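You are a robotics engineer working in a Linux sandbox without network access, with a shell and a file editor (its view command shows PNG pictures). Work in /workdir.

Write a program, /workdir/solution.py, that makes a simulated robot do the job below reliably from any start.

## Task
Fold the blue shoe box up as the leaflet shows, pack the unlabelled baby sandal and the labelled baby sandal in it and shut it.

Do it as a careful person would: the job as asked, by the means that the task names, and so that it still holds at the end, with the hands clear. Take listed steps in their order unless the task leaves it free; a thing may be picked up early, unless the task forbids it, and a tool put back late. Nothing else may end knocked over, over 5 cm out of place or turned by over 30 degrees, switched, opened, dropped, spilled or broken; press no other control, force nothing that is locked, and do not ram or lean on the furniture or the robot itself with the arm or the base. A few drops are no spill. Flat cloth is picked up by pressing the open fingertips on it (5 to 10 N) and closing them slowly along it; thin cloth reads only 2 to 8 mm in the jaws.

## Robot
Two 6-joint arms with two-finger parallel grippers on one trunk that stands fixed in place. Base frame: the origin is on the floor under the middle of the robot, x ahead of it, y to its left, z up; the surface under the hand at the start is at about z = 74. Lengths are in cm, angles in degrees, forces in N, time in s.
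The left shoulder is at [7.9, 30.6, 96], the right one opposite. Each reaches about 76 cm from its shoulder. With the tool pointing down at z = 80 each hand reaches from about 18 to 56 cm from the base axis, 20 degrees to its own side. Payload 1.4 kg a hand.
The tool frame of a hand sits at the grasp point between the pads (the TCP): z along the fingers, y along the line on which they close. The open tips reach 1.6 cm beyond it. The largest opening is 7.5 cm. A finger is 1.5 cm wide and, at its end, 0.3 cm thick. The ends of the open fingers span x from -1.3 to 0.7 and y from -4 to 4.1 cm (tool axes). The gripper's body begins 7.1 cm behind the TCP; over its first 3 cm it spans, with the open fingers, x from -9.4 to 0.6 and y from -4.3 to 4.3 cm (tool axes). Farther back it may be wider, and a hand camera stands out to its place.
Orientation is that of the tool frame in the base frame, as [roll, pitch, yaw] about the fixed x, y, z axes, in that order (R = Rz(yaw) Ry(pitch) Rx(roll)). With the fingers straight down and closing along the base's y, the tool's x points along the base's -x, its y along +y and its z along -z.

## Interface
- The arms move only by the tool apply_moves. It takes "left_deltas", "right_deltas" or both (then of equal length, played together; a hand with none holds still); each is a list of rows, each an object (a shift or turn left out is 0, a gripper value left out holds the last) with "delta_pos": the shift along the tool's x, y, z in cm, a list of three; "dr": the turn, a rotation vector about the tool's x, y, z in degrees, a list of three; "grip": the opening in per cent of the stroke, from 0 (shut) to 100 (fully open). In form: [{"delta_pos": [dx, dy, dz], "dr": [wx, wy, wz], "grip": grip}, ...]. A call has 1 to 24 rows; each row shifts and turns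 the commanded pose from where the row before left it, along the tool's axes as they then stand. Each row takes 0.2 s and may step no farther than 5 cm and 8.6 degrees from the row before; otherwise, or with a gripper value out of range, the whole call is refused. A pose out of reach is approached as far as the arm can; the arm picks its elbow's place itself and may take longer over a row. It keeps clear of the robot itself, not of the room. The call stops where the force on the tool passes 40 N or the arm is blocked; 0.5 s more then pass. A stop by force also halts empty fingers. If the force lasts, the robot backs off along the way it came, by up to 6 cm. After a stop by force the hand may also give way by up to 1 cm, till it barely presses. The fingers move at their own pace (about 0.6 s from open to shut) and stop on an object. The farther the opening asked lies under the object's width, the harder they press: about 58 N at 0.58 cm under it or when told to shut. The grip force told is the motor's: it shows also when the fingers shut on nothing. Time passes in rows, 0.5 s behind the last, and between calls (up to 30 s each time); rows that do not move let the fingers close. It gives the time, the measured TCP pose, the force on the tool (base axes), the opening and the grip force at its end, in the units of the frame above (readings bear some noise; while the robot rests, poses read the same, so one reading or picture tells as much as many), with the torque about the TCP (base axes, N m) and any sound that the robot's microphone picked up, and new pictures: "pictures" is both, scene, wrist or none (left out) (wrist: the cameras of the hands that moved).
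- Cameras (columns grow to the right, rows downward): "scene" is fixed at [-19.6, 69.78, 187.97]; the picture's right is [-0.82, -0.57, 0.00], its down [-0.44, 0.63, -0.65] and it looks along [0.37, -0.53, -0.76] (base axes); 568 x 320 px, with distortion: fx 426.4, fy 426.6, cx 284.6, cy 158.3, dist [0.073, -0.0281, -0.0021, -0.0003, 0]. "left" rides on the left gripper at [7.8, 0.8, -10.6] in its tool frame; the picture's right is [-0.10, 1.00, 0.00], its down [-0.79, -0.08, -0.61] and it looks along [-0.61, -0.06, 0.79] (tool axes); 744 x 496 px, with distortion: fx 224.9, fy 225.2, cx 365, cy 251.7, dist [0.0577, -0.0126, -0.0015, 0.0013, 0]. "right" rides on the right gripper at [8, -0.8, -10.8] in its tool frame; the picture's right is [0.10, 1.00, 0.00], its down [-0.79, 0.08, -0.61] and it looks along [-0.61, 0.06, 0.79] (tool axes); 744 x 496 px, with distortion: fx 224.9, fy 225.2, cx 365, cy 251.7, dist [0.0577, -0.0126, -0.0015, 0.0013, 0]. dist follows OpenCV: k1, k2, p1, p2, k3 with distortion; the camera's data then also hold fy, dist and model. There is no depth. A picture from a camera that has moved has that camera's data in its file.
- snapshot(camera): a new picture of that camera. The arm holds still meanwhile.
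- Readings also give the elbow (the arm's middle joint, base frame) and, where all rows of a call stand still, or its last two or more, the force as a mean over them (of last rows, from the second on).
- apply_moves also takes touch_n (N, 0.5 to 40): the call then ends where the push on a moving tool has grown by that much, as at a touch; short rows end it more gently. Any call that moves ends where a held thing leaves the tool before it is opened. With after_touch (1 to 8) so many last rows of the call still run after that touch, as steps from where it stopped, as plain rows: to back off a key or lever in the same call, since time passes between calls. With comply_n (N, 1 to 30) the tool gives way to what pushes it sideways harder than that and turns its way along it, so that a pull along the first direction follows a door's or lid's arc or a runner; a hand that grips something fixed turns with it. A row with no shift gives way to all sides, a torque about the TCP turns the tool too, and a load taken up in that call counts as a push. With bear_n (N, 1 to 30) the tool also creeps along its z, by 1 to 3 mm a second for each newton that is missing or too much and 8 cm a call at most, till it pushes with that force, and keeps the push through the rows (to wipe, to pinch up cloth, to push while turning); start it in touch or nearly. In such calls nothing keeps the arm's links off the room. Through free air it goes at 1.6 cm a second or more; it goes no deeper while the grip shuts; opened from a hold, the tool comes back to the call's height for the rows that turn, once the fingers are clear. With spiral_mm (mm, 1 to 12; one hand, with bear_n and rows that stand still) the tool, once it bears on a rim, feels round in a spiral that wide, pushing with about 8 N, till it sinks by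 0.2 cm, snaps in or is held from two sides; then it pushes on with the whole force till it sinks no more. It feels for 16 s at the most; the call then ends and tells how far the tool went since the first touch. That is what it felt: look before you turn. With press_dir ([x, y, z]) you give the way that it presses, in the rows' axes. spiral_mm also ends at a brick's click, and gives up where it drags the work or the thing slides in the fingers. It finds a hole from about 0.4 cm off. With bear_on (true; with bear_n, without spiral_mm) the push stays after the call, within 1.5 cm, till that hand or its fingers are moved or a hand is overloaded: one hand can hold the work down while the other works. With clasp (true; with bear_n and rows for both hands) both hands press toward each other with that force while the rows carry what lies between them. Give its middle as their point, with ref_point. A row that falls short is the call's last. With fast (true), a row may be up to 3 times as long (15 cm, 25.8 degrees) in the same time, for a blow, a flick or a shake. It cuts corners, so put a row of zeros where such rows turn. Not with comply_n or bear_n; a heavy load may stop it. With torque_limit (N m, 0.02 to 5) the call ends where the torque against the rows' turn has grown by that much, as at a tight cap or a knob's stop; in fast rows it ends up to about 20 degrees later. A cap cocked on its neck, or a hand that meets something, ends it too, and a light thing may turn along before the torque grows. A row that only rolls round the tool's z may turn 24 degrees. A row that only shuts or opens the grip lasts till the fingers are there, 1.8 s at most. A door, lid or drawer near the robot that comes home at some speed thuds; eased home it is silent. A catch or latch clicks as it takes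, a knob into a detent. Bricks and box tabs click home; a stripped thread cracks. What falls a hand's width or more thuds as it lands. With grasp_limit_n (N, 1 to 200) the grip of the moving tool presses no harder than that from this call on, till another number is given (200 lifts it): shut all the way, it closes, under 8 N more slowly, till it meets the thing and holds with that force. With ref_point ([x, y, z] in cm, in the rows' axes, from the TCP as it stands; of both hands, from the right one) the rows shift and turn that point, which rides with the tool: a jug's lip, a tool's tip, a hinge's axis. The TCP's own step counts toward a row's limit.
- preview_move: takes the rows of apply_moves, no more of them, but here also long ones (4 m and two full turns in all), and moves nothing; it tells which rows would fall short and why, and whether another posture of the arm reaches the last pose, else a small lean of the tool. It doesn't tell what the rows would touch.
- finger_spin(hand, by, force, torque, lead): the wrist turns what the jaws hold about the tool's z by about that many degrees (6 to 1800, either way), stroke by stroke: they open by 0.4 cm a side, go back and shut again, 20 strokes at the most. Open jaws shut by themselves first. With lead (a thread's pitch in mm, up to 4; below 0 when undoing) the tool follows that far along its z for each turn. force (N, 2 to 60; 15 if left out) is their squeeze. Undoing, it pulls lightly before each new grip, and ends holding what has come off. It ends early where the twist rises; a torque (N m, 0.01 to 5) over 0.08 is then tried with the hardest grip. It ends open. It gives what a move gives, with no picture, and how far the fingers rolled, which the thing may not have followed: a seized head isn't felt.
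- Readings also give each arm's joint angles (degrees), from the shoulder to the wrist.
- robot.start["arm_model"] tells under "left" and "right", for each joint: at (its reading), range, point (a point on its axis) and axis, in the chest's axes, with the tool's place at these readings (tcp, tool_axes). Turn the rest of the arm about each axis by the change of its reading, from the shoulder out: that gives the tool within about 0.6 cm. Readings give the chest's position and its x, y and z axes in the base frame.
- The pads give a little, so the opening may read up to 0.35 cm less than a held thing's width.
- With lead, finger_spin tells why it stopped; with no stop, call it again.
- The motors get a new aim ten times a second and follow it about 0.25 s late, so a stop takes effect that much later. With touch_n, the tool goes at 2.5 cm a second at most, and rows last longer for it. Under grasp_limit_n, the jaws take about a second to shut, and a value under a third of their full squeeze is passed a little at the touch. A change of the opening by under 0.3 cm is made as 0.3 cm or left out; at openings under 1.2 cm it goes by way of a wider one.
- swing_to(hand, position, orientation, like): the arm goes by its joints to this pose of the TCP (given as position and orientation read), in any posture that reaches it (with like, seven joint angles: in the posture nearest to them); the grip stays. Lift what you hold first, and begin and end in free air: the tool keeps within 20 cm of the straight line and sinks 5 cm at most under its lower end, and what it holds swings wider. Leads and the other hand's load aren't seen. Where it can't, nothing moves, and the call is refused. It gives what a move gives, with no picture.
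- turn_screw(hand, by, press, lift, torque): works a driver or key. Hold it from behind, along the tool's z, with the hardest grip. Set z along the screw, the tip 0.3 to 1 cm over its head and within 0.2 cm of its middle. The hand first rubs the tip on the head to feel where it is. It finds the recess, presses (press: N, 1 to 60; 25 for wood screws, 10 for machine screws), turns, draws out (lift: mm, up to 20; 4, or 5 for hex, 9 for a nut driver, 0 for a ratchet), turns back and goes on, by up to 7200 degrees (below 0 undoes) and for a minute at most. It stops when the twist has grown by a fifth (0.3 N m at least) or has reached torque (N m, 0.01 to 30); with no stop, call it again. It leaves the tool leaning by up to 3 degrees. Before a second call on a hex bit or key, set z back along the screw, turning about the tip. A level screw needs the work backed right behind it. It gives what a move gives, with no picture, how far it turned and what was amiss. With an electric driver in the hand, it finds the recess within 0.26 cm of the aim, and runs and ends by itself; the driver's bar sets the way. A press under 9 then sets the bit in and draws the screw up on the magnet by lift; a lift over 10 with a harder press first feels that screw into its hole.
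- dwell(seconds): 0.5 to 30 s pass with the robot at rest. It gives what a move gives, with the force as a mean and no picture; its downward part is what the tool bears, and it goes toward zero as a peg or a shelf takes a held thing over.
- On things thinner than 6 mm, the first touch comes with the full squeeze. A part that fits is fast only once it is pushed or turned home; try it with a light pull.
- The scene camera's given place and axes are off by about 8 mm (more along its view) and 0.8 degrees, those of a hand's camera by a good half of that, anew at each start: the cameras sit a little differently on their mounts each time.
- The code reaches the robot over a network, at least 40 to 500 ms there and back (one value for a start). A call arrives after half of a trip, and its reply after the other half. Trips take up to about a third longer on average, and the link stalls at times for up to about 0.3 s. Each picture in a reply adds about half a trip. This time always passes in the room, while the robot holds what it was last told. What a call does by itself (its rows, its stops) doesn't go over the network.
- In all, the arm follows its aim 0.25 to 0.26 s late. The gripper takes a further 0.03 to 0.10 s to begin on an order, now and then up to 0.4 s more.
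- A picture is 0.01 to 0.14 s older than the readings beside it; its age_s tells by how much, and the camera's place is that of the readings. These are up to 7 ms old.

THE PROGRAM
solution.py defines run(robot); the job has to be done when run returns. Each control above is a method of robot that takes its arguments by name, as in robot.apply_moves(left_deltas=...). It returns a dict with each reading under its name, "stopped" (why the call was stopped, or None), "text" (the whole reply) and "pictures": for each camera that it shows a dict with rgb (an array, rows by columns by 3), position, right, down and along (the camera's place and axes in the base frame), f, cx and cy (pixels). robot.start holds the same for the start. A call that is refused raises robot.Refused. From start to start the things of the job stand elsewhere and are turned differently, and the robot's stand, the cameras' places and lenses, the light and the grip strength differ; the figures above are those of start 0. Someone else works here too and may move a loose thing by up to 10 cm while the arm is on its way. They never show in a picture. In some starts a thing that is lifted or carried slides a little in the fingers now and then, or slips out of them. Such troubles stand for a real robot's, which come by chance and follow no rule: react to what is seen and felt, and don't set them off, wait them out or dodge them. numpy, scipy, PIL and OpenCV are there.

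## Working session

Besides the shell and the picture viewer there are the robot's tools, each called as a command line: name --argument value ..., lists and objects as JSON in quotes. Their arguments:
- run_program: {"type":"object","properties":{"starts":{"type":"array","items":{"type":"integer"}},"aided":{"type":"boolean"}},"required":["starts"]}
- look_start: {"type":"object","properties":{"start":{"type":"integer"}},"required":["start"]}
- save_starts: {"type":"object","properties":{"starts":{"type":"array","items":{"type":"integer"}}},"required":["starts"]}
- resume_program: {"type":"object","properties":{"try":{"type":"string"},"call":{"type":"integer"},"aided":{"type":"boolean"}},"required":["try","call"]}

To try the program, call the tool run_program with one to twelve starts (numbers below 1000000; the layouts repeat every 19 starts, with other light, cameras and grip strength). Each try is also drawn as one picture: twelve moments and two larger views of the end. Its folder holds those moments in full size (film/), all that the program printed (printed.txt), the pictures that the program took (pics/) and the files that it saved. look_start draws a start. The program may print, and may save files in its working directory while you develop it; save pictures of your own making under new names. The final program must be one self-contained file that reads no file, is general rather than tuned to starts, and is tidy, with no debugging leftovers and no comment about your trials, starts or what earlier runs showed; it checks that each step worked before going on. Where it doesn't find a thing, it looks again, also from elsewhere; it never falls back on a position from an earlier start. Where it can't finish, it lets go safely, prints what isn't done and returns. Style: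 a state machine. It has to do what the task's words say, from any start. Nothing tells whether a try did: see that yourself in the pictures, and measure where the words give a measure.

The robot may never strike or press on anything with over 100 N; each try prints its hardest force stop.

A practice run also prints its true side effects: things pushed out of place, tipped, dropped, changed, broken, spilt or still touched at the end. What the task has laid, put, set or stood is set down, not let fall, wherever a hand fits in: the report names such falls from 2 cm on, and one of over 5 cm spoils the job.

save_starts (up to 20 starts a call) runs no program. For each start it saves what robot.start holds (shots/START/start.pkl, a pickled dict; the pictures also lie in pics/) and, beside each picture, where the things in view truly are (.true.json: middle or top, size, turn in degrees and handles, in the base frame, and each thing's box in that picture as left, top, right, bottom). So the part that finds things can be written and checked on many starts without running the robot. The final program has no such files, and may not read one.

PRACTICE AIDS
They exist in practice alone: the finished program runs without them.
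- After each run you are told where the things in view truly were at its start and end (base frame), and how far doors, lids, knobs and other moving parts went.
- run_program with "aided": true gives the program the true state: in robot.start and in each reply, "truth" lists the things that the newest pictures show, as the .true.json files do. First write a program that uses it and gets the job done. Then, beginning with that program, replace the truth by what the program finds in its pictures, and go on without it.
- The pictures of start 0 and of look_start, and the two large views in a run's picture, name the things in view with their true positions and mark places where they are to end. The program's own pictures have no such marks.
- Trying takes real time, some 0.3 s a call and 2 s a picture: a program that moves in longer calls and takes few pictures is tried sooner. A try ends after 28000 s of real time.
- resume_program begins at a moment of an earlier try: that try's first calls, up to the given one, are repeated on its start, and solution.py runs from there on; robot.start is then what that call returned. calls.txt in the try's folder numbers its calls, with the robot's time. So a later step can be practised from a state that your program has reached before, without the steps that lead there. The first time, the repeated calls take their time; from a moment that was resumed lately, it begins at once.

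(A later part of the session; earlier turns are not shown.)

```bash
cd /workdir && cat s/e_sandal.py s/f_hands.py
```

```text
# ---------------------------------------------------------------- seeing the sandals

def stadium(half_length, radius, height):
    c, s = cos_sin(np.arange(7.5, 360, 15))
    return np.column_stack([np.sign(c) * (half_length - radius) + radius * c, radius * s,
                            np.full(len(c), height)])


SANDAL = np.vstack([stadium(6.7, 2.8, 0.3), stadium(6.7, 2.8, 1.6), stadium(5.6, 2, 4.3)])


class Sandal(NamedTuple):
    """The spot under a sandal's middle, the heading of its length, and how much of it shows."""
    p: np.ndarray
    heading: float
    area: float

    def spine(self):
        return self.p + np.outer(np.linspace(-4, 4, 5), rot_z(self.heading)[:, 0])


def on_level(camera, pixels, z):
    rays = camera.rays(pixels)
    return camera.p + rays * ((z - camera.p[2]) / np.minimum(rays[:, 2:], -0.05))


def see_sandals(view, table):
    """The sandals in a view, each fitted to the outline of a green patch."""
    camera, found = view.camera, []
    mask = cv2.morphologyEx(view.green.astype(np.uint8), cv2.MORPH_OPEN, np.ones((2, 2)))
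    count, labels = cv2.connectedComponents(cv2.dilate(mask, np.ones((7, 7))))
    ways = np.column_stack(cos_sin(np.arange(0, 360, 15)))
    for label in range(1, count):
        patch = (labels == label) & (mask > 0)
        if patch.sum() < 40:
            continue
        pixels = cv2.convexHull(np.argwhere(patch)[:, ::-1])[:, 0]
        if view.lime[patch].sum() < 0.2 * cv2.contourArea(pixels):
            continue
        rim = np.float32(on_level(camera, pixels, table + 2.5)[:, :2])
        (x, y), (a, b), heading = cv2.minAreaRect(rim)
        area = cv2.contourArea(rim)
        if not (25 < area < 260 and 12 < x < 78 and abs(y) < 75):
            continue
        extents = (pixels @ ways.T).max(0)

        def misses(place):
            shape = vec(*place[:2], table) + SANDAL @ rot_z(place[2]).T
            return (camera.project(shape) @ ways.T).max(0) - extents

        place = least_squares(misses, (x, y, heading + 90 * (b > a)), loss='soft_l1', f_scale=3).x
        found.append(Sandal(vec(*place[:2], table), place[2], area))
    return found

# ---------------------------------------------------------------- where the hands work

HOME = {hand: vec(30, 40 * side, 92) for hand, side in SIDE.items()}
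BEHIND_LID = vec(30, 34, 100)
WORK_PLACE, PACK_PLACE = vec(39.5, -12.5, 0), vec(39, -9, -30)
LOOKOUTS = (('right', vec(37, -8, 96), 20), ('right', vec(44, -24, 96), 50),
            ('left', vec(42, 12, 98), -50), ('right', vec(30, -24, 98), 0))


class Hold(NamedTuple):
    """Where shut fingers press the card on the table, in the box frame."""
    hand: str
    x: float
    y: float
    heading: float
    tilt: float = 0
    lean: float = 0


class Stroke(NamedTuple):
    """A finger swings an edge up about a hinge.

    Heading across the panel, it uses its pad; heading out, the face toward the camera.
    """
    hand: str
    hinge: tuple
    edge: tuple
    heading: float
    tilt: float = 0
    lean: float = 0

    @property
    def length(self):
        return np.linalg.norm(vec(*self.edge) - self.hinge)

    @property
    def out(self):
        return vec(*(vec(*self.edge) - self.hinge), 0) / self.length

    @property
    def side(self):
        return round(self.out @ rot_z(self.heading)[:, 1])

    def pad(self, opening=7.5):
        return TIP + vec(0.6, self.side * opening / 2, 0)

    def axes(self, back):
        """Tool axes in the box frame, with the top leaning this far back from the hinge."""
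        if self.side:
            return facing(self.heading, self.tilt, self.lean - self.side * back)
        return facing(self.heading, self.tilt - back, self.lean)


class Pinch(NamedTuple):
    """Where the jaws take a panel, and which way the fingers point, on the flat blank.

    With face 1 the tool's y points up from the blank, with face -1 down.
    """
    hand: str
    panel: str
    x: float
    y: float
    way: float
    face: int
    opening: float = 5

    @property
    def axes(self):
        y, z = UP * self.face, rot_z(self.way)[:, 0]
        return np.column_stack([np.cross(y, z), y, z])


# For each side: the hold and the lift that break its crease, then those that stand it up.
STANCES = {
    'near side': (Hold('left', -10.8, 1, -100, 18, 10),
                  Stroke('right', (-8.6, -4), (15.3, -4), 0, 19, 18),
                  Hold('left', 4, 4, -15, 8, -20),
                  Stroke('right', (-8.6, -4), (-15.3, -4), 90, 15)),
    'far side': (Hold('right', 10.8, -4, -60, 0, 5),
                 Pinch('left', 'near side', -12.6, 5, -26, 1),
                 Hold('left', -3, 7, 30, 0, -20),
                 Stroke('right', (8.6, -4), (15.3, -4), 90, 15))}
EAR_HOLD = Hold('left', 0, 35, 10)
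EARS = (Pinch('right', 'near front ear', -12.9, -12.5, 0, 1),
        Pinch('right', 'far front ear', 12.9, -12.5, 180, 1),
        Pinch('right', 'far back ear', 12.9, 12.5, 190, -1),
        Pinch('right', 'near back ear', -12.9, 12.5, 0, -1))
FRONT_HOLD = Hold('left', -0.5, 4.5, -10, 20, -14)
FRONT_PRY = Stroke('right', (0, -9.05), (0, -22.8), -90, 15)
FRONT = Pinch('right', 'front wall', 0, -12.4, 90, 1)
WINGS = (Pinch('left', 'far wing', 12.2, 28.8, -105, -1, 6.5),
         Pinch('left', 'near wing', -12.2, 28.8, -75, 1, 6.5))
FLAP = Pinch('left', 'flap', -2.5, 36.1, -60, -1, 7.5)


def landing(p, R, force):
    """Stops that come down gently on p and then press on it."""
    return ([(p + z * UP, R) for z in (6, 3.8, 2.4, 1.6, 1, 0.5, 0)]
            + [(p, R, -push * UP) for push in (2, 4, 7, 11, 16) if push < force]
            + [(p, R, -force * UP)])


def backed(hand, p, R, *distances):
    """Stops at these distances behind a pose of the fingertips."""
    places = [p - R[:, 2] * distance for distance in distances]
    return [(place, within_reach(hand, place, R, margin=3)) for place in places]


def upright(hand, p, heading, tilt=0):
    """A stop with the tool as upright as the reach allows."""
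    return p, within_reach(hand, p, facing(heading, tilt))


# ---------------------------------------------------------------- looking and moving about

class Workplace:
    """What is known of the arms and the box, and the moves that all steps share."""

    def __init__(self, robot):
        self.arms = Arms(robot)
        self.calibration = Calibration(self.arms)
        self.box = Box(*WORK_PLACE, self.calibration.table)
        self.held = None  # the hand that presses the blank down, with its pose
        self.tray = None  # where the right hand has the tray while it grips the front wall
        self.taken = None  # the hand that carries a sandal, and where that lay

    def view(self, hand):
        rgb, _ = self.arms.picture(hand)
        return View(rgb, self.calibration.camera(hand, self.arms.joints(hand)))

    def fit(self, view, angles, place=None, loose=None):
        """Fits the box to a view, from its known place or from another."""
        box = self.box if place is None else Box(*place, self.level(0))
        camera = view.camera.within(box.origin, box.axes)
        swing = np.r_[np.radians(np.cross(UP, camera.p)), UP] * 4
        spread = vec(1.5, 1.5, 0.3, 0.5, 0.5, 0.1) if self.calibration.views else vec(3, 3, 3, 5, 5, 1)
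        slack = {name: 8 if name == loose else 3 for name in HINGES if angles[name] or name == loose}
        return Fit(view, camera, angles, np.diag(spread ** 2) + np.outer(swing, swing), slack,
                   NEAR_REACHES if place is None else FAR_REACHES)

    def adopt(self, hand, view, fit):
        """Places the box so that it lies to the fingertips as the fit says."""
        box, tip, turn = self.box, self.arms.at(hand), fit.camera.R @ view.camera.R.T
        box.yaw = bearing(turn[0])
        box.origin[:2] = (tip - box.axes @ (fit.camera.p + turn @ (tip - view.camera.p)))[:2]
        box.angles['back wall'] = fit.angles['back wall'] * bool(box.angles['back wall'])

    def look(self, hand, scans=None):
        """Updates the box's place from a new picture, and hinge angles from among guesses."""
        view, angles = self.view(hand), dict(self.box.angles)
        fit = self.fit(view, angles)
        for name, guesses in (scans or {}).items():
            fit = max((self.fit(view, {**angles, name: guess}, loose=name) for guess in guesses),
                      key=score_of)
            angles[name] = fit.angles[name]
        self.seen(hand, fit, angles, scans)
        if fit.good:
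            self.box.angles = angles
            self.adopt(hand, view, fit)
        require(fit.good or (not scans and (self.held or self.tray is not None)),
                'the box is not where it was')
        return view

    def locate(self, yaws):
        """Searches the table for the box, from one lookout after another."""
        views, box = [View(*self.arms.picture('scene'))], self.box
        guesses = range(14, 91, 9) if box.angles['back wall'] else [0]
        for hand, p, heading in LOOKOUTS:
            self.arms.travel(hand, *upright(hand, p, heading, 12), height=self.clearance(), grip=7.5,
                             rest=2)
            views.append(self.view(hand))
            places = best_places(views, box.angles, self.level(0), np.arange(22, 66, 2),
                                 np.arange(-36, 20, 2), yaws)
            turned = [entry for entry in places if abs(wrap(entry[1][2] - places[0][1][2])) > 90]
            fit = max((self.fit(views[-1], {**box.angles, 'back wall': guess}, place)
                       for _, place in places[:3] + turned[:3] for guess in guesses), key=score_of)
            self.seen(hand, fit, fit.angles, places[:2] + turned[:1])
            if fit.good:
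                self.adopt(hand, views[-1], fit)
            self.go_home(hand)
            if fit.good:
                return
        raise Trouble('the box is nowhere to be seen')

    def survey(self):
        """Calibrates both arms on the flat blank."""
        arms, calibration, box = self.arms, self.calibration, self.box
        calibration.places.append(box.place)
        for hand in SIDE:
            for along, height, tilt, roll in ((8, 19, 5, 0), (8, 12, 20, 60), (0, 10, 10, -60),
                                              (16, 10, 0, 10)):
                p = box.at(0, along, height)
                away = rot_z(outward(hand, p))[:, 0]
                R = facing(outward(hand, p), tilt) @ rot_z(-roll)
                p = p + 7 * away
                while p[0] > 54 or joint_margin(inverse(hand, p - R @ TIP, R)) < 7:
                    p = p - away
                arms.travel(hand, p, R, grip=7.5, rest=2)
                calibration.add_view(hand, arms.joints(hand), arms.picture(hand)[0])
            self.go_home(hand)
        require(calibration.solve(), 'the views of the blank do not agree')
        arms.offset = {hand: calibration.errors[hand][:6] for hand in SIDE}
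        self.box = Box(*calibration.places[-1], calibration.table)

    def level(self, height):
        return self.box.origin[2] + height

    def clearance(self):
        """The height at which fingertips pass over the box."""
        return self.level(max(self.box.top() + 3.5, 10))

    def go_home(self, hand):
        height = self.clearance() if hand == 'left' else 0
        self.arms.travel(hand, HOME[hand], DOWN, height=max(height, self.level(14)))

    def pose(self, hand, p, heading, tilt=0, lean=0):
        """Tool axes with a heading in the box frame, tilted further where the reach needs it."""
        return within_reach(hand, p, facing(self.box.yaw + heading, tilt, lean))

    def hover(self, hand, x, y, z, heading, tilt=0, lean=0, grip=7.5):
        p = self.box.at(x, y, z)
        self.arms.travel(hand, p, self.pose(hand, p, heading, tilt, lean),
                         height=min(self.clearance(), p[2]), grip=grip, rest=2)

    def overview(self, scans=None):
        self.hover('right', 3, -1, 16, 10, 5)
        return self.look('right', scans)

    def withdraw(self, hand):
        """Opens the jaws a little and draws the hand back along its fingers."""
        arms = self.arms
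        arms.follow(hand, backed(hand, arms.at(hand), arms.axes(hand), 0, 0, 0, 3, 6, 8),
                    grip=arms.width[hand] + 3, grasp_limit_n=200)
```

```bash
cd /workdir && cat s/g_fold.py
```

```text
# ---------------------------------------------------------------- folding card

class Folding(Workplace):
    """The ways in which the hands hold, slide and fold the card."""

    def hold(self, hold, force=22):
        arms, hand = self.arms, hold.hand
        self.hover(hand, hold.x, hold.y, 9, *hold[3:], grip=0)
        self.look(hand)
        p = self.box.at(hold.x, hold.y, CARD)
        R = self.pose(hand, p, *hold[3:])
        self.held = hand, p, R
        arms.follow(hand, landing(p, R, force), rest=2)
        self.note('held', hand)
        require(np.linalg.norm(arms.at(hand) - p) < 2.5, 'the fingers did not land on the card')

    def release(self):
        """Takes the free hand away, then the one that holds."""
        hand, p, R = self.held
        self.go_home(OTHER[hand])
        self.arms.follow(hand, [(p, R, -4 * UP), (p, R), (p + 2 * UP, R), (p + 5 * UP, R)])
        self.held = None
        self.go_home(hand)

    def slide(self, goal):
        """Drags the blank to a place with the fingertips of both hands."""
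        arms, box, start = self.arms, self.box, self.box.place
        spots = {'left': vec(-3, 22, CARD), 'right': vec(-3, -13.5, CARD)}

        def stop(hand, part, force=None):
            x, y, yaw = start + (goal - start) * part
            p = vec(x, y, box.origin[2]) + rot_z(yaw) @ spots[hand]
            return p, within_reach(hand, p, facing(outward(hand, p) / 2, 10), margin=14), force

        for hand in reversed(SIDE):
            p, R, _ = stop(hand, 0)
            arms.travel(hand, p + 3 * UP, R, height=self.clearance(), grip=0)
        ways = {hand: stop(hand, 1)[0] - stop(hand, 0)[0] for hand in SIDE}
        pulls = {hand: 3 * way / max(np.linalg.norm(way), 1) for hand, way in ways.items()}
        parts = sweep(0, 1, 1.2 / max(*map(np.linalg.norm, ways.values()), 1))
        plan = [(0, 0, 0), (0, 3, 0), (0, 5, 0), (0, 5, 0)] + [(part, 5, 1) for part in parts]
        arms.play({hand: [arms.order(hand, TIP, *stop(hand, part, pull * pulls[hand] - press * UP))
                          for part, press, pull in plan] for hand in SIDE}, rest=2)
        lifts = {hand: (arms.at(hand), arms.axes(hand)) for hand in SIDE}
        arms.play({hand: [arms.order(hand, TIP, p, R, -3 * UP)]
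                   + [arms.order(hand, TIP, p + z * UP, R) for z in (0, 1.5, 4, 8, 11)]
                   for hand, (p, R) in lifts.items()})
        near, far = lifts['right'][0], lifts['left'][0]
        box.yaw = bearing(far - near) - 90
        box.origin[:2] = (near - box.axes @ spots['right'])[:2]
        self.go_home('left')

    def place_blank(self, tolerance=(1.8, 2.5, 4.5)):
        """Slides the blank to where it is folded, unless it lies there."""
        for _ in range(6):
            if np.all(abs(self.box.place - WORK_PLACE) < tolerance):
                return
            self.slide(WORK_PLACE)
            try:
                self.overview()
                self.go_home('right')
            except Trouble:
                self.locate(range(-60, 61, 6))
        raise Trouble('the blank does not slide to where it can be folded')

    def arc(self, stroke):
        """The point on the hinge, the way from it at any angle, and the tool axes at any lean."""
        box, out = self.box, self.box.axes @ stroke.out
        return (box.at(*stroke.hinge, CARD), lambda angle: vec(*cos_sin(angle)) @ [out, UP],
                lambda back: box.axes @ stroke.axes(back))

    def look_at(self, stroke, scans=None):
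        hinge, way, leaning = self.arc(stroke)
        above = hinge + way(0) * (stroke.length - 2) + 11 * UP
        self.arms.travel(stroke.hand, above, within_reach(stroke.hand, above, leaning(0)),
                         height=self.level(9), grip=7.5 * abs(stroke.side), rest=2)
        self.look(stroke.hand, scans)

    def table_under(self, x, y):
        """Feels whether the table reaches to this spot beside the blank."""
        arms, p = self.arms, self.box.at(x, y, 0)
        self.hover('right', x, y, 9, 30, 10, grip=0)
        R = self.pose('right', p, 30, 10)
        arms.follow('right', landing(p, R, 11), rest=2)
        self.note('probed', 'right')
        there = arms.at('right')[2] > p[2] - 1.3
        arms.follow('right', [(p + z * UP, R) for z in (0, 3, 7)])
        self.go_home('right')
        return there

    def touch_down(self, stroke, R):
        """Sets the finger on the table beside the edge; gives its depth and the force to bear."""
        arms, hand, pad = self.arms, stroke.hand, stroke.pad()
        hinge, way, _ = self.arc(stroke)
        start = hinge + way(0) * (stroke.length + 1.2)
        arms.travel(hand, start + 6 * UP, R, pad, grip=7.5 * abs(stroke.side))
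        arms.follow(hand, landing(start, R, 6), pad, rest=2)
        sunk = (start - arms.at(hand, pad))[2]
        return UP * min(sunk, 0.9), UP * (-3.5 if sunk < 0.9 else 0)

    def pry(self, stroke, push, top=37):
        """Carries an edge up on a finger by friction and back; tells whether it stayed on."""
        arms, hand, pad, length = self.arms, stroke.hand, stroke.pad(), stroke.length
        hinge, way, leaning = self.arc(stroke)
        depth, bear = self.touch_down(stroke, leaning(0))

        def stop(angle, force, gap=0, bear=0):
            return (hinge - depth + way(angle) * (length + gap), leaning(-angle / 5),
                    bear - way(angle) * force)

        arms.follow(hand, [stop(0, force, gap, bear) for gap, force in
                           ((1, 0), (0.4, 1.5), (0, 3), (0, 4.5), (0, 4.5), (0, push))], pad, rest=1)
        self.note('pushed %.2f' % depth[2], hand, pad)
        for angles in ((0, 1, 2, 4, 6, 9), sweep(12, top, 3)):
            arms.follow(hand, [stop(a, push) for a in angles], pad)
            self.note('pried', hand, pad)
            carried = np.linalg.norm(arms.at(hand, pad) + depth - hinge) > length - 2.5
            if not carried:
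                arms.follow(hand, [stop(angles[-1], 0)], pad)
                break
        else:
            arms.wait(2)
            arms.follow(hand, [stop(a, push * (0.5 + a / top / 2)) for a in sweep(top - 3, 4, 4)]
                        + [stop(3, 1.5), stop(3, 0, 1.5)], pad)
        arms.line(hand, arms.at(hand) + 8 * UP, leaning(0))
        return carried

    def scoop(self, stroke):
        """Bends up a panel that hangs over the table's edge, with a finger from below."""
        arms, hand, pad, length = self.arms, stroke.hand, stroke.pad(), stroke.length
        hinge, way, leaning = self.arc(stroke)
        R, beside = leaning(20), hinge + way(0) * (length + 0.8)
        arms.travel(hand, beside + 5 * UP, R, pad, grip=7.5)
        under = [(hinge + way(a) * length + way(0) * 0.1 - UP * 1.6, R,
                  way(a + 60) * np.interp(a, (0, 15), (3, 6.5))) for a in sweep(0, 45, 5)]
        arms.follow(hand, [(beside + z * UP, R) for z in (2, 0, -1.6, -1.6)] + under, pad, rest=3)
        self.note('scooped', hand, pad)
        arms.follow(hand, [(beside + z * UP, R) for z in (2, 5, 9)], pad)

    def crease(self, stroke, first):
        """Gets behind a panel that is ajar and folds it far over, so that it stays upright."""
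        arms, hand, length, pad = self.arms, stroke.hand, stroke.length, stroke.pad(3)
        hinge, way, leaning = self.arc(stroke)
        R, middle = leaning(5), max(first - 15, 60)

        def behind(angle):
            return hinge + way(angle) * (length - 2.2)

        if first < 60:
            depth, _ = self.touch_down(stroke, R)

            def under(angle):
                return hinge - depth + way(angle) * length - UP * min(2.2, angle / 22 + 0.6)

            arms.follow(hand, [(under(9) + way(0) * 1.2, R), (under(first) + way(0) * 0.5, R)]
                        + [(under(a), R, -way(0) * np.interp(a, (9, 18, 40, 70), (3, 6.5, 6.5, 3.5)))
                           for a in sweep(first, middle - 5, 5)], stroke.pad())
        else:
            arms.travel(hand, behind(middle) + way(0) * 3, R, pad, height=self.level(10), grip=3)
        self.note('half', hand, stroke.pad())
        arms.follow(hand, [(behind(a), R, way(a + 90) * 3.5) for a in sweep(middle, 140, 9)]
                    + [(behind(143), R, -way(0) * push * 0.4 - UP * push) for push in (6, 9, 12.5)],
                    pad, grip=3)
        arms.wait(10)
        self.note('creased', hand, pad)
        arms.follow(hand, [(behind(140), R, -UP * 5)]
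                    + [(behind(a), R) for a in (135, 120, 105, 90, 72)]
                    + [(behind(72) + UP * z, R) for z in (2, 5)], pad)

    def grasp(self, pinch, angles, flat=None):
        """Place and axes of the tool on the pinched panel at these hinge angles."""
        p, R = self.box.on_panel(pinch.panel, pinch.x, pinch.y, angles, flat)
        return p, R @ pinch.axes

    def pinch(self, pinch, pose):
        self.arms.follow(pinch.hand, [pose], grip=0, rest=4)
        self.note('pinched', pinch.hand)
        require(0.07 < self.arms.width[pinch.hand] < 0.9, 'the jaws missed the ' + pinch.panel)

    def swing_by(self, pinch, states, flat=None, back=0, clear=8, seconds=10):
        """Pinches a panel, takes the hinges through the states and back to one of them."""
        arms, hand = self.arms, pinch.hand
        arms.travel(hand, *backed(hand, *self.grasp(pinch, states[0], flat), clear)[0],
                    height=self.level(10), grip=pinch.opening, rest=2)
        self.look(hand)
        poses = [self.grasp(pinch, state, flat) for state in states]
        arms.follow(hand, backed(hand, self.grasp(pinch, {})[0], poses[0][1],
                                 *sweep(clear - 2, 0, 2)), rest=1)
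        self.pinch(pinch, poses[0])
        arms.follow(hand, poses)
        arms.wait(seconds)
        self.note('swung', hand)
        arms.follow(hand, poses[back:][::-1])
        arms.follow(hand, backed(hand, *poses[back], 0, 0, 0, *sweep(2, clear - 1, 3)), grip=4)
        self.box.angles.update(states[back])

    def roll_front(self):
        """Folds the inner wall over the ears, one finger inside and one outside the front wall."""
        arms, box = self.arms, self.box

        def stop(y, finger, front, over, lean, ahead, up):
            state = {'front wall': front, 'wall top': over * 0.7, 'inner wall': over * 0.3}
            p, R = box.on_panel('inner wall', -1, y, state)
            axes = box.axes @ facing(0, 0, lean)
            return p - R[:, 2] * 0.15 - axes @ finger, axes, box.axes @ vec(0, ahead, up)

        wedge = vec(0, 0.7, -1.3)
        R = box.axes @ facing(0, 0, 38)
        p = box.at(-1, -23.6, 0.1)
        arms.travel('right', p + 6 * UP, R, height=self.level(9), grip=0)
        arms.follow('right', [(p + z * UP, R) for z in (4, 2.4, 1.4, 0.7, 0.3, 0, 0)]
                    + [stop(-22.8, wedge, *row) for row in (
                        (0, 12, 38, 1.5, 0), (3, 19, 38, 2, 1), (7, 26, 38, 2.2, 1.5),
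                        (12, 32, 38, 2.4, 1.6), (18, 35, 36, 2.4, 1.2), (26, 35, 33, 2.2, 0.7),
                        (35, 35, 30, 2.2, 0.3))], rest=1)
        self.note('lifted', 'right')
        for opening, *row in (
                (2, 48, 35, 24, 2, 0), (4, 60, 35, 20, 2, -0.3), (6, 72, 35, 16, 2, -0.5),
                (7.5, 82, 35, 14, 2.2, -0.8), (7.5, 87, 43, 14, 3, -2), (7.5, 87, 55, 14, 2.5, -3.5),
                (7.5, 87, 68, 14, 2, -4), (7.5, 87, 80, 14, 1.8, -4.2), (7.5, 87, 92, 14, 1.5, -4.5),
                (6.8, 87, 104, 13, 1.5, -4.5), (5.8, 87, 116, 10, 1.5, -4.5), (5, 88, 128, 6, 1.5, -4),
                (4.2, 88, 140, 2, 1.5, -3.5), (3.2, 89, 152, 0, 1.5, -3)):
            arms.follow('right', [stop(-20.7, vec(0, opening / 2, 0), *row)], grip=opening, rest=1)
            self.note('roll %d %d' % tuple(row[:2]), 'right', TIP + vec(0, opening / 2, 0), every=3)

    def lock_front(self):
        """Pinches the inner wall while the palm presses on its top; gives the clicks heard."""
        arms, box, clicks = self.arms, self.box, 0
        for opening, limit, *rows in (
                (3, 200, (-1, 3, 0, 1), (-5.5, 3.5, -20, 0)),
                (1.5, 200, (-5.5, 3.5, -20, 0), (-5.5, 3.5, -20, 0), (-5.5, 2.7, -20, 0),
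                 (-5.5, 2, -20, 2), (-5.5, 1.7, -20, 8), (-5.5, 1.7, -20, 14)),
                (0, 40, (-5.5, 1.7, -20, 14)), (0, 6, (-5.5, 1.7, -20, 24)),
                (2, 200, (-5.5, 1.7, -20, 24)),
                (3, 200, (-5.5, 1.7, -20, 10), (-5.5, 3, -20, 0))):
            arms.follow('right', [(box.at(x, -8.75, z), box.axes @ facing(0, tilt),
                                   box.axes @ vec(0, 1.5, -press)) for x, z, tilt, press in rows],
                        grip=opening, grasp_limit_n=limit, rest=3)
            clicks += arms.heard('click')
            self.note('lock', 'right')
        return clicks

    def on_front(self):
        p, R = self.grasp(FRONT, {'front wall': 90})
        return p + R[:, 1] * 0.3, R

    def take_front(self):
        """Grips the tray by its front wall."""
        arms = self.arms
        if self.tray is None:
            arms.travel('right', *backed('right', *self.on_front(), 8)[0], height=self.level(11),
                        grip=5, rest=2)
            self.look('right')
            arms.follow('right', backed('right', *self.on_front(), 6, 4, 2, 0), rest=1)
            arms.jaws('right', 0)
            require(0.4 < arms.width['right'] < 1.3, 'the jaws missed the front wall')
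            self.tray = np.r_[self.box.place, 0]

    def turn_tray(self, x, y, yaw, tip=0):
        """Slides the tray to a place by its front wall, tips it forward and bears on it."""
        self.take_front()
        box, start, goal, stops = self.box, self.tray, vec(x, y, yaw, tip), []
        for part in sweep(0, 1, 1 / max(*abs(goal - start) / vec(2, 2, 4, 4), 1)):
            *box.origin[:2], box.yaw, box.angles['base'] = start + (goal - start) * part
            stops.append(self.on_front())
        self.tray = goal
        self.arms.follow('right', stops + [(*stops[-1], -UP * push) for push in (2, 5, 8)], rest=1)
        self.note('turned', 'right')
        require(self.arms.width['right'] > 0.4, 'the front wall slipped out of the jaws')

    def leave_front(self):
        self.box.put(self.tray[:3])
        self.box.angles['base'], self.tray = 0, None
        self.arms.follow('right', [self.on_front()])
        self.withdraw('right')

    def look_at_lid(self, scans=None):
        self.hover('left', -13, 21, max(self.box.top() + 4, 19), 0, 10)
        self.look('left', scans)

    def on_lid(self, back, lid, along, push, pull=0):
        """A stop for the left fingers on the lid's outer face, or behind its end while it is low."""
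        box, angles = self.box, {'back wall': back, 'lid': lid}
        R = box.axes @ facing(0, 0, -25)
        p, axes = box.on_panel('lid', -4, 15.72 + along, angles)
        p = p - axes[:, 2] * 0.3
        if back + lid < 81:
            p = box.on_panel('lid', -4, 32.98, angles)[0] + R @ vec(0, 1.2, 3)
        return p, within_reach('left', p, R), axes[:, 2] * push - box.axes[:, 1] * pull

    def lower_lid(self):
        """Swings the back wall up and the lid over, till the flap hangs before the front wall."""
        arms, box = self.arms, self.box
        back, lid = box.angles['back wall'], box.angles['lid']
        p, R, _ = self.on_lid(back, lid, 14.3, 0)
        starts = [p + box.axes @ vec(0, y, z) for y, z in ((4, 9), (3, 4), (2, 0))]
        starts = [(start, within_reach('left', start, R)) for start in starts]
        arms.travel('left', *starts[0], height=self.clearance(), grip=0)
        arms.follow('left', starts + [self.on_lid(a, lid, 14.3, 0.7) for a in sweep(back, 90, 6)]
                    + [self.on_lid(90, a, np.interp(a, (lid, lid + 30), (14.3, 11)), 1)
                       for a in sweep(lid, 60, 6)], rest=1)
        self.note('lowered', 'left')

    def tuck_flap(self, fence, heel):
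        """The right fingers push the flap in behind the front wall while the left lower the lid."""
        arms, box = self.arms, self.box

        def on_flap(lid, flap, push):
            p, R = box.on_panel('flap', 0, 36.4, {'back wall': 90, 'lid': lid, 'flap': flap})
            return p - R[:, 2] * 0.1, fence, R[:, 2] * push

        arms.follow('right', [(box.at(0, y, z), fence) for y, z in
                              ((-12, 4), (-14, 9), (-15, 15), (-13, 18))] + [on_flap(56, 52, 0)], heel)
        rows = ((58, 65, 1), (59, 75, 2), (60, 84, 2.5), (62, 93, 3), (64, 101, 3), (66, 107, 3),
                (68, 109, 3), (70, 110, 3), (72, 109, 3), (74, 108, 3), (76, 107, 3), (76, 107, 3))
        arms.play({'left': [arms.order('left', TIP, *self.on_lid(90, lid, 11, 1 + push / 2, push / 2))
                            for lid, _, push in rows],
                   'right': [arms.order('right', heel, *on_flap(*row)) for row in rows]}, rest=2)
        self.note('tucked', 'right', heel)
        arms.play({'left': [arms.order('left', TIP, *self.on_lid(90, 78, 11, 2))] * 2,
                   'right': [arms.order('right', heel, *on_flap(76, 95, 0)),
                             arms.order('right', heel, box.at(0, -13, 11), fence)]})

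    def press_lid(self, force):
        """Presses the lid down with the left fingers and lifts them off."""
        self.arms.follow('left', [self.on_lid(90, lid, 11, push) for lid, push in
                                  ((80, 2.5), (83, 3), (86, 3), (88, 3), (89, force))], rest=3)
        self.arms.wait(5)
        self.note('pressed', 'left')
        self.arms.follow('left', backed('left', *self.on_lid(90, 90, 11, 0)[:2], 0, 2, 6, 12))
```

```bash
cd /workdir && cat s/h_job.py
```

```text
# ---------------------------------------------------------------- handling the sandals

SLOTS = (3.9, -3.0)  # where the sandals lie across the box, along its y
CARRY, GRIP_HEIGHT = 10.5, 1.8


def card_rims(place):
    """The outline of the flat blank at this place, on the table."""
    rims = np.vstack([panel.rim[::2] for panel in PANELS.values()])
    return (rims @ rot_z(place[2]).T)[:, :2] + place[:2]


def gap(a, b):
    return np.linalg.norm(a[:, None, :2] - b[:, :2], axis=2).min()


class Handling(Folding):
    """Finds, lifts and sets down the sandals."""

    def scout(self, hand):
        """Views of this hand's side of the table, and the sandals that they show there."""
        views, found = [], []
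        for x, y in ((40, 42), (54, 40), (38, 54)):
            p = vec(x, y * SIDE[hand], self.level(21))
            self.arms.travel(hand, *upright(hand, p, 0, 8), height=self.level(14), grip=7.5, rest=2)
            views.append(self.view(hand))
            found += [sandal for sandal in see_sandals(views[-1], self.level(0))
                      if sandal.p[1] * SIDE[hand] > 12 and sandal.area < 160
                      and max(abs(self.box.local(sandal.p))) > 9]
            if found and len(views) > 1:
                break
        return views, sorted(found, key=lambda sandal: abs(sandal.area - 82))

    def hand_heading(self, hand, sandal):
        """The heading along a sandal that needs the least roll of the wrist."""
        return outward(hand, sandal.p) + wrap(sandal.heading - outward(hand, sandal.p), 180)

    def above(self, hand, sandal, height):
        return upright(hand, sandal.p + UP * height, self.hand_heading(hand, sandal))

    def lift(self, hand, sandal):
        """Looks at a sandal till it lies under the hand, takes it and raises it."""
        arms = self.arms
        for _ in range(4):
            arms.travel(hand, *self.above(hand, sandal, 12.5), height=self.level(12), grip=7.5, rest=2)
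            seen = see_sandals(self.view(hand), self.level(0))
            require(seen, 'a sandal is not where it was')
            before, sandal = sandal, min(seen, key=lambda s: np.linalg.norm(s.p - sandal.p))
            self.note('sandal %s %.0f a%.0f' % (sandal.p.round(1), sandal.heading, sandal.area), hand, sandals=True)
            if (np.linalg.norm(sandal.p - before.p) < 2
                    and abs(wrap(sandal.heading - before.heading, 180)) < 20):
                break
        p, R = self.above(hand, sandal, GRIP_HEIGHT)
        p = p + UP * max(4 * abs(R[2, 1]) - 1, 0)
        arms.travel(hand, *backed(hand, p, R, 8)[0])
        arms.follow(hand, backed(hand, p, R, 6, 4.5, 3, 1.5, 0.5, 0), rest=2)
        self.note('around', hand, sandals=True)
        require(arms.at(hand)[2] < p[2] + 1.8, 'the fingers landed on a sandal')
        arms.jaws(hand, 0, grasp_limit_n=25)
        self.taken = hand, p, R
        arms.follow(hand, [(p + z * UP, within_reach(hand, p + z * UP, R)) for z in (1, 3, 6, 9)])
        self.note('lifted', hand, sandals=True)
        require(arms.width[hand] > 2, 'the jaws missed a sandal')

    def set_down(self, hand, p, R):
        """Lowers the sandal till it rests, and lets go."""
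        arms = self.arms
        stops = [(p + z * UP, within_reach(hand, p + z * UP, R)) for z in (8, 6, 4, 2.5, 1.2, 0.4, 0)]
        arms.follow(hand, stops + [(p, R, -2 * UP)], rest=2)
        self.note('down', hand, sandals=True)
        if arms.at(hand)[2] > p[2] + 3.2:
            arms.follow(hand, stops[::-1])
            raise Trouble('a sandal meets something on its way down')
        arms.jaws(hand, 6.4, grasp_limit_n=200)
        self.taken = None
        arms.follow(hand, backed(hand, p, R, 1, 3, 6, 9, 11), rest=2)

    def in_the_way(self, sandal, margin=0):
        """Whether a sandal lies where the blank will slide or the hands will fold."""
        start = self.box.place
        path = np.vstack([card_rims(start + (WORK_PLACE - start) * part) for part in (0, 0.3, 0.7)])
        work = np.vstack([card_rims(WORK_PLACE), card_rims(WORK_PLACE - (0, 8, 0))[:, :2][
            abs(card_rims(WORK_PLACE)[:, 0] - WORK_PLACE[0]) < 8.5]])
        return gap(sandal.spine(), path) < 3 + margin or gap(sandal.spine(), work) < 6.5 + margin

    def free_spot(self, hand, views):
        """A place for a sandal on bare table, out of the way and within easy reach."""
        footprint, best = np.mgrid[-8:9:2, -6:7:2, 0:1].reshape(3, -1).T, vec(40, 30 * SIDE[hand])
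        spots = [Sandal(vec(x, y * SIDE[hand], self.level(0)), heading, 0)
                 for x in range(36, 65, 2) for y in range(26, 60, 2) for heading in (0, 90)]
        spots.sort(key=lambda spot: np.linalg.norm(spot.p[:2] - best) + spot.heading / 20)
        bare = [cv2.dilate((view.table | view.green).astype(np.uint8), np.ones((9, 9)))
                for view in views]
        for spot in spots:
            points = spot.p + footprint @ rot_z(spot.heading).T
            seen = np.max([view.at(mask, points[None]) for view, mask in zip(views, bare)], 0)
            if seen.mean() > 0.97 and not self.in_the_way(spot, 1):
                return spot
        raise Trouble('there is no room to lay a sandal aside')

    def lay_aside(self, hand):
        """Moves the sandal on this side out of the way, if it is in it."""
        for _ in range(4):
            views, sandals = self.scout(hand)
            self.note('scouted %s' % [(s.p.round(1), round(s.heading)) for s in sandals], hand, sandals=True)
            if not sandals or not self.in_the_way(sandals[0]):
                self.go_home(hand)
                return
            spot = self.free_spot(hand, views)
            self.lift(hand, sandals[0])
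            self.arms.line(hand, *self.above(hand, spot, CARRY))
            self.set_down(hand, *self.above(hand, spot, GRIP_HEIGHT))
        raise Trouble('a sandal stays in the way')

    def contents(self):
        """Looks into the box: which slots are filled, and a sandal in it that lies amiss."""
        self.hover('right', 0, 0, 15, 90)
        view = self.look('right')
        green = cv2.morphologyEx(view.green.astype(np.uint8), cv2.MORPH_CLOSE, np.ones((9, 9)))
        shares = [view.at(green, np.array([[self.box.at(x, y + dy, 3.5) for x in range(-4, 5)
                                            for dy in (0, np.sign(y))]])).mean() for y in SLOTS]
        inside = [sandal for sandal in see_sandals(view, self.level(0))
                  if max(abs(self.box.local(sandal.p))) < 9]
        amiss = [sandal for sandal in inside if sandal.area < 105
                 and (abs(self.box.local(sandal.p)[1]) < 1.6
                      or abs(wrap(sandal.heading - self.box.yaw, 180)) > 25)]
        self.note('contents %s %s' % (np.round(shares, 2).tolist(), [(self.box.local(s.p).round(1), round(s.heading - self.box.yaw), round(s.area)) for s in inside]), 'right', sandals=True)
        return [share > 0.55 for share in shares], amiss

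    def stow(self, hand, sandal, slot):
        """Carries a sandal past the raised lid and sets it down in the box."""
        arms, box = self.arms, self.box
        self.lift(hand, sandal)
        if hand == 'left':
            for y in (33, 3):
                arms.line(hand, *upright(hand, vec(35, y, self.level(CARRY)), -90))
        arms.line(hand, *upright(hand, box.at(0, slot, CARRY), box.yaw), rest=2)
        self.look(hand)
        require(arms.width[hand] > 2, 'a sandal slipped out of the jaws')
        self.set_down(hand, *upright(hand, box.at(0, slot, GRIP_HEIGHT + CARD), box.yaw))
        self.go_home(hand)


# ---------------------------------------------------------------- the state machine

class State(Enum):
    """Each state is worked by the method of Job that bears its name."""
    SEARCH = 'finding the blank'
    CALIBRATE = 'calibrating the arms'
    LAY_OUT = 'laying the blank out'
    NEAR_SIDE = 'folding the near side up'
    FAR_SIDE = 'folding the far side up'
    EARS = 'turning the ears in'
    FRONT = 'folding and locking the front wall'
    BACK = 'folding the back wall up'
    WINGS = 'folding the wings of the lid'
    FLAP = 'folding the flap of the lid'
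    PACK = 'packing the sandals'
    SHUT = 'shutting the lid'
    DONE = 'done'


class Job(Handling):
    """The states; each checks its result and gives the state that follows."""

    def search(self):
        for hand in SIDE:
            self.arms.swing(hand, HOME[hand], DOWN)
        self.locate(range(-180, 180, 6))
        if abs(self.box.yaw) > 90:
            x, y, yaw = self.box.place
            self.arms.mirror()
            self.calibration = Calibration(self.arms)
            self.box.put((x, -y, wrap(180 - yaw)))
        return State.CALIBRATE

    def calibrate(self):
        self.survey()
        return State.LAY_OUT

    def lay_out(self):
        for hand in SIDE:
            self.lay_aside(hand)
        self.overview()
        self.go_home('right')
        self.place_blank((0.8, 1.3, 2.2))
        self.survey()
        return State.NEAR_SIDE

    def break_crease(self, name):
        """Bends a side's crease so far that the side stays ajar."""
        hold, lift, base_hold, stroke = STANCES[name]
        if name == 'far side':
            self.hold(hold)
            upright_side = self.box.angles[lift.panel]
            self.swing_by(lift, [{name: a, lift.panel: upright_side - a * 0.66}
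                                 for a in sweep(0, 46, 4)], flat=name)
        elif self.table_under(-12.5, -19):
            self.hold(hold)
            self.look_at(lift)
            require(self.pry(lift, 7), 'the blank slid off the finger')
        else:
            self.hold(base_hold)
            self.look_at(stroke)
            self.scoop(stroke)
        self.box.angles[name] = 10
        self.release()

    def fold_side(self, name):
        hold, stroke = STANCES[name][2:]
        self.place_blank()
        if self.box.angles[name] < 4:
            self.break_crease(name)
            self.save('ajar_' + name.split()[0])
        self.hold(hold)
        for _ in range(4):
            self.look_at(stroke, {name: range(0, 121, 15)})
            angle = self.box.angles[name]
            if angle > 80:
                self.box.angles.update({ear: -8 for ear in PANELS if PANELS[ear].parent == name})
                self.release()
                return
            require(angle >= 4, 'the %s lies flat again' % name)
            self.crease(stroke, max(angle, 9))
        raise Trouble('the %s does not stay up' % name)

    def near_side(self):
        self.fold_side('near side')
        return State.FAR_SIDE

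    def far_side(self):
        self.fold_side('far side')
        return State.EARS

    def ears(self):
        self.place_blank()
        self.hold(EAR_HOLD, 14)
        for _ in range(3):
            for pinch in EARS:
                name, side = pinch.panel, PANELS[pinch.panel].parent
                if self.box.angles[name] < 68:
                    turns = sweep(max(self.box.angles[name], 15), 147, 6)
                    leans = np.interp(turns, (15, 50), (88 + pinch.way % 90, 88))
                    self.swing_by(pinch, [{name: a, side: b} for a, b in zip(turns, leans)],
                                  back=abs(turns - 90).argmin())
            self.overview({pinch.panel: (-10, 15, 40, 65, 85, 105) for pinch in EARS})
            if all(self.box.angles[pinch.panel] >= 68 for pinch in EARS):
                self.release()
                return State.FRONT
        raise Trouble('an ear does not stay in')

    def front(self):
        self.place_blank()
        self.hold(FRONT_HOLD)
        self.look_at(FRONT_PRY)
        require(self.pry(FRONT_PRY, 5.5), 'the inner wall slid off the finger')
        self.box.angles['wall top'] = 11
        self.look_at(FRONT_PRY._replace(heading=0, tilt=0))
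        self.save('ajar_front')
        self.roll_front()
        self.save('rolled')
        clicks = 0
        for _ in range(3):
            clicks += self.lock_front()
            if clicks >= 2:
                break
        self.withdraw('right')
        require(clicks >= 2, 'the tabs of the inner wall did not click')
        self.box.angles.update({name: 90 for name in HINGES if 'front' in name or 'side' in name
                                or name in ('wall top', 'inner wall')})
        self.release()
        return State.BACK

    def back(self):
        """Tips the tray so that the flap can be taken, and swings the back wall up by it."""
        arms, box = self.arms, self.box
        self.turn_tray(39.5, -12.5, -6, 20)
        poses = [self.grasp(FLAP, {'base': 0, 'back wall': a, 'lid': a / 12, 'flap': -a / 12})
                 for a in sweep(24, 90, 6)]
        arms.travel('left', *backed('left', *poses[0], 8)[0], height=self.level(14), grip=7.5)
        arms.follow('left', backed('left', *poses[0], 6, 4, 2, 0, -1), rest=1)
        self.turn_tray(39.5, -12.5, -6)
        self.pinch(FLAP, poses[0])
        arms.follow('left', poses)
        box.angles['back wall'] = 25
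        arms.wait(10)
        self.note('back up', 'left')
        arms.follow('left', poses[1:][::-1])
        self.withdraw('left')
        self.look_at_lid({'back wall': range(2, 60, 6)})
        require(box.angles['back wall'] > 15, 'the back wall lies flat again')
        return State.WINGS

    def wings(self):
        for _ in range(3):
            self.arms.travel('left', BEHIND_LID, DOWN)
            self.turn_tray(41.5, -17, 22, 20)
            for pinch in WINGS:
                if self.box.angles[pinch.panel] < 78:
                    turns = sweep(max(self.box.angles[pinch.panel], 0), 147, 6)
                    self.swing_by(pinch, [{pinch.panel: a} for a in turns],
                                  back=abs(turns - 87).argmin(), clear=10)
                    self.arms.travel('left', BEHIND_LID, DOWN)
            self.turn_tray(39.5, -12.5, -20)
            self.look_at_lid({pinch.panel: range(0, 106, 15) for pinch in WINGS})
            if all(self.box.angles[pinch.panel] >= 78 for pinch in WINGS):
                return State.FLAP
        raise Trouble('a wing does not stay up')

    def flap(self):
        self.turn_tray(39.5, -12.5, -20)
        start = max(self.box.angles['flap'], 0)
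        states = [{'flap': start, 'back wall': a} for a in sweep(self.box.angles['back wall'], 50, 6)]
        states += [{'flap': a, 'back wall': 50 - a / 7} for a in sweep(start, 120, 6)]
        self.arms.travel('left', BEHIND_LID, DOWN)
        self.swing_by(FLAP, states, back=-9, seconds=3)
        self.box.angles['back wall'] = states[0]['back wall']
        self.look_at_lid({'flap': range(0, 106, 15)})
        require(self.box.angles['flap'] > 50, 'the flap does not stay folded')
        self.go_home('left')
        self.turn_tray(*PACK_PLACE)
        self.leave_front()
        return State.PACK

    def pack(self):
        hands = sorted(SIDE, key=self.arms.real)
        for _ in range(6):
            filled, amiss = self.contents()
            if all(filled) and not amiss:
                return State.SHUT
            if amiss:
                self.stow('right', amiss[0], SLOTS[0])
                continue
            self.go_home('right')
            for hand in hands[::-1] if any(filled) else hands:
                sandals = self.scout(hand)[1]
                if sandals:
                    self.stow(hand, sandals[0], SLOTS[filled.index(False)])
                    break
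                self.go_home(hand)
            else:
                raise Trouble('a sandal is nowhere to be seen')
        raise Trouble('the sandals do not lie in the box')

    def shut(self):
        arms, box = self.arms, self.box
        self.look_at_lid({'back wall': range(14, 91, 6)})
        self.go_home('left')
        self.hover('right', 0, -10, 14, 90, 10, grip=4)
        self.look('right')
        fence, heel = box.axes @ facing(90, 45), TIP + vec(-0.7, 0, 0)
        arms.follow('right', [(box.at(0, y, z), fence) for y, z in ((-13, 11), (-11.5, 4), (-9.3, 3.5))],
                    heel)
        self.lower_lid()
        self.tuck_flap(fence, heel)
        self.press_lid(4)
        box.angles.update({name: 90 for name in HINGES if name != 'base'})
        self.go_home('left')
        self.hover('right', -6, -8, 17, 50, 10)
        self.look('right', {'lid': range(30, 91, 10)})
        self.go_home('right')
        require(box.angles['lid'] > 86, 'the lid does not stay shut')
        return State.DONE

    def let_go(self):
        """Sets down what is carried and takes the hands clear, the one that holds the box last."""
        holder = self.held[0] if self.held else 'right'
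        failures = Trouble, self.arms.robot.Refused
        if self.taken and self.arms.width[self.taken[0]] > 2:
            hand, p, R = self.taken
            with suppress(*failures):
                self.arms.travel(hand, *backed(hand, p, R, 9)[0], height=self.clearance())
                self.set_down(hand, p, R)
        for hand in (OTHER[holder], holder):
            with suppress(*failures):
                if hand == 'right' and self.tray is not None:
                    self.turn_tray(*self.tray[:3])
            with suppress(*failures):
                self.withdraw(hand)
            with suppress(*failures):
                self.go_home(hand)
        self.held = self.tray = self.taken = None
        self.box.angles['base'] = 0


def run(robot):
    job, state, failures, lost = Job(robot), State.SEARCH, Counter(), False
    while state is not State.DONE:
        try:
            if lost and state is not State.SEARCH:
                job.locate(range(-72, 73, 6))
            state, lost = getattr(job, state.name.lower())(), False
        except (Trouble, robot.Refused) as trouble:
            print('%s: %s' % (state.value, trouble))
            job.let_go()
            failures[state], lost = failures[state] + 1, True
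            if failures[state] > 6:
                left = list(State)[list(State).index(state):-1]
                print('Not done: ' + ', '.join(step.value for step in left))
                return
    print('The sandals are packed and the box is shut.')
```

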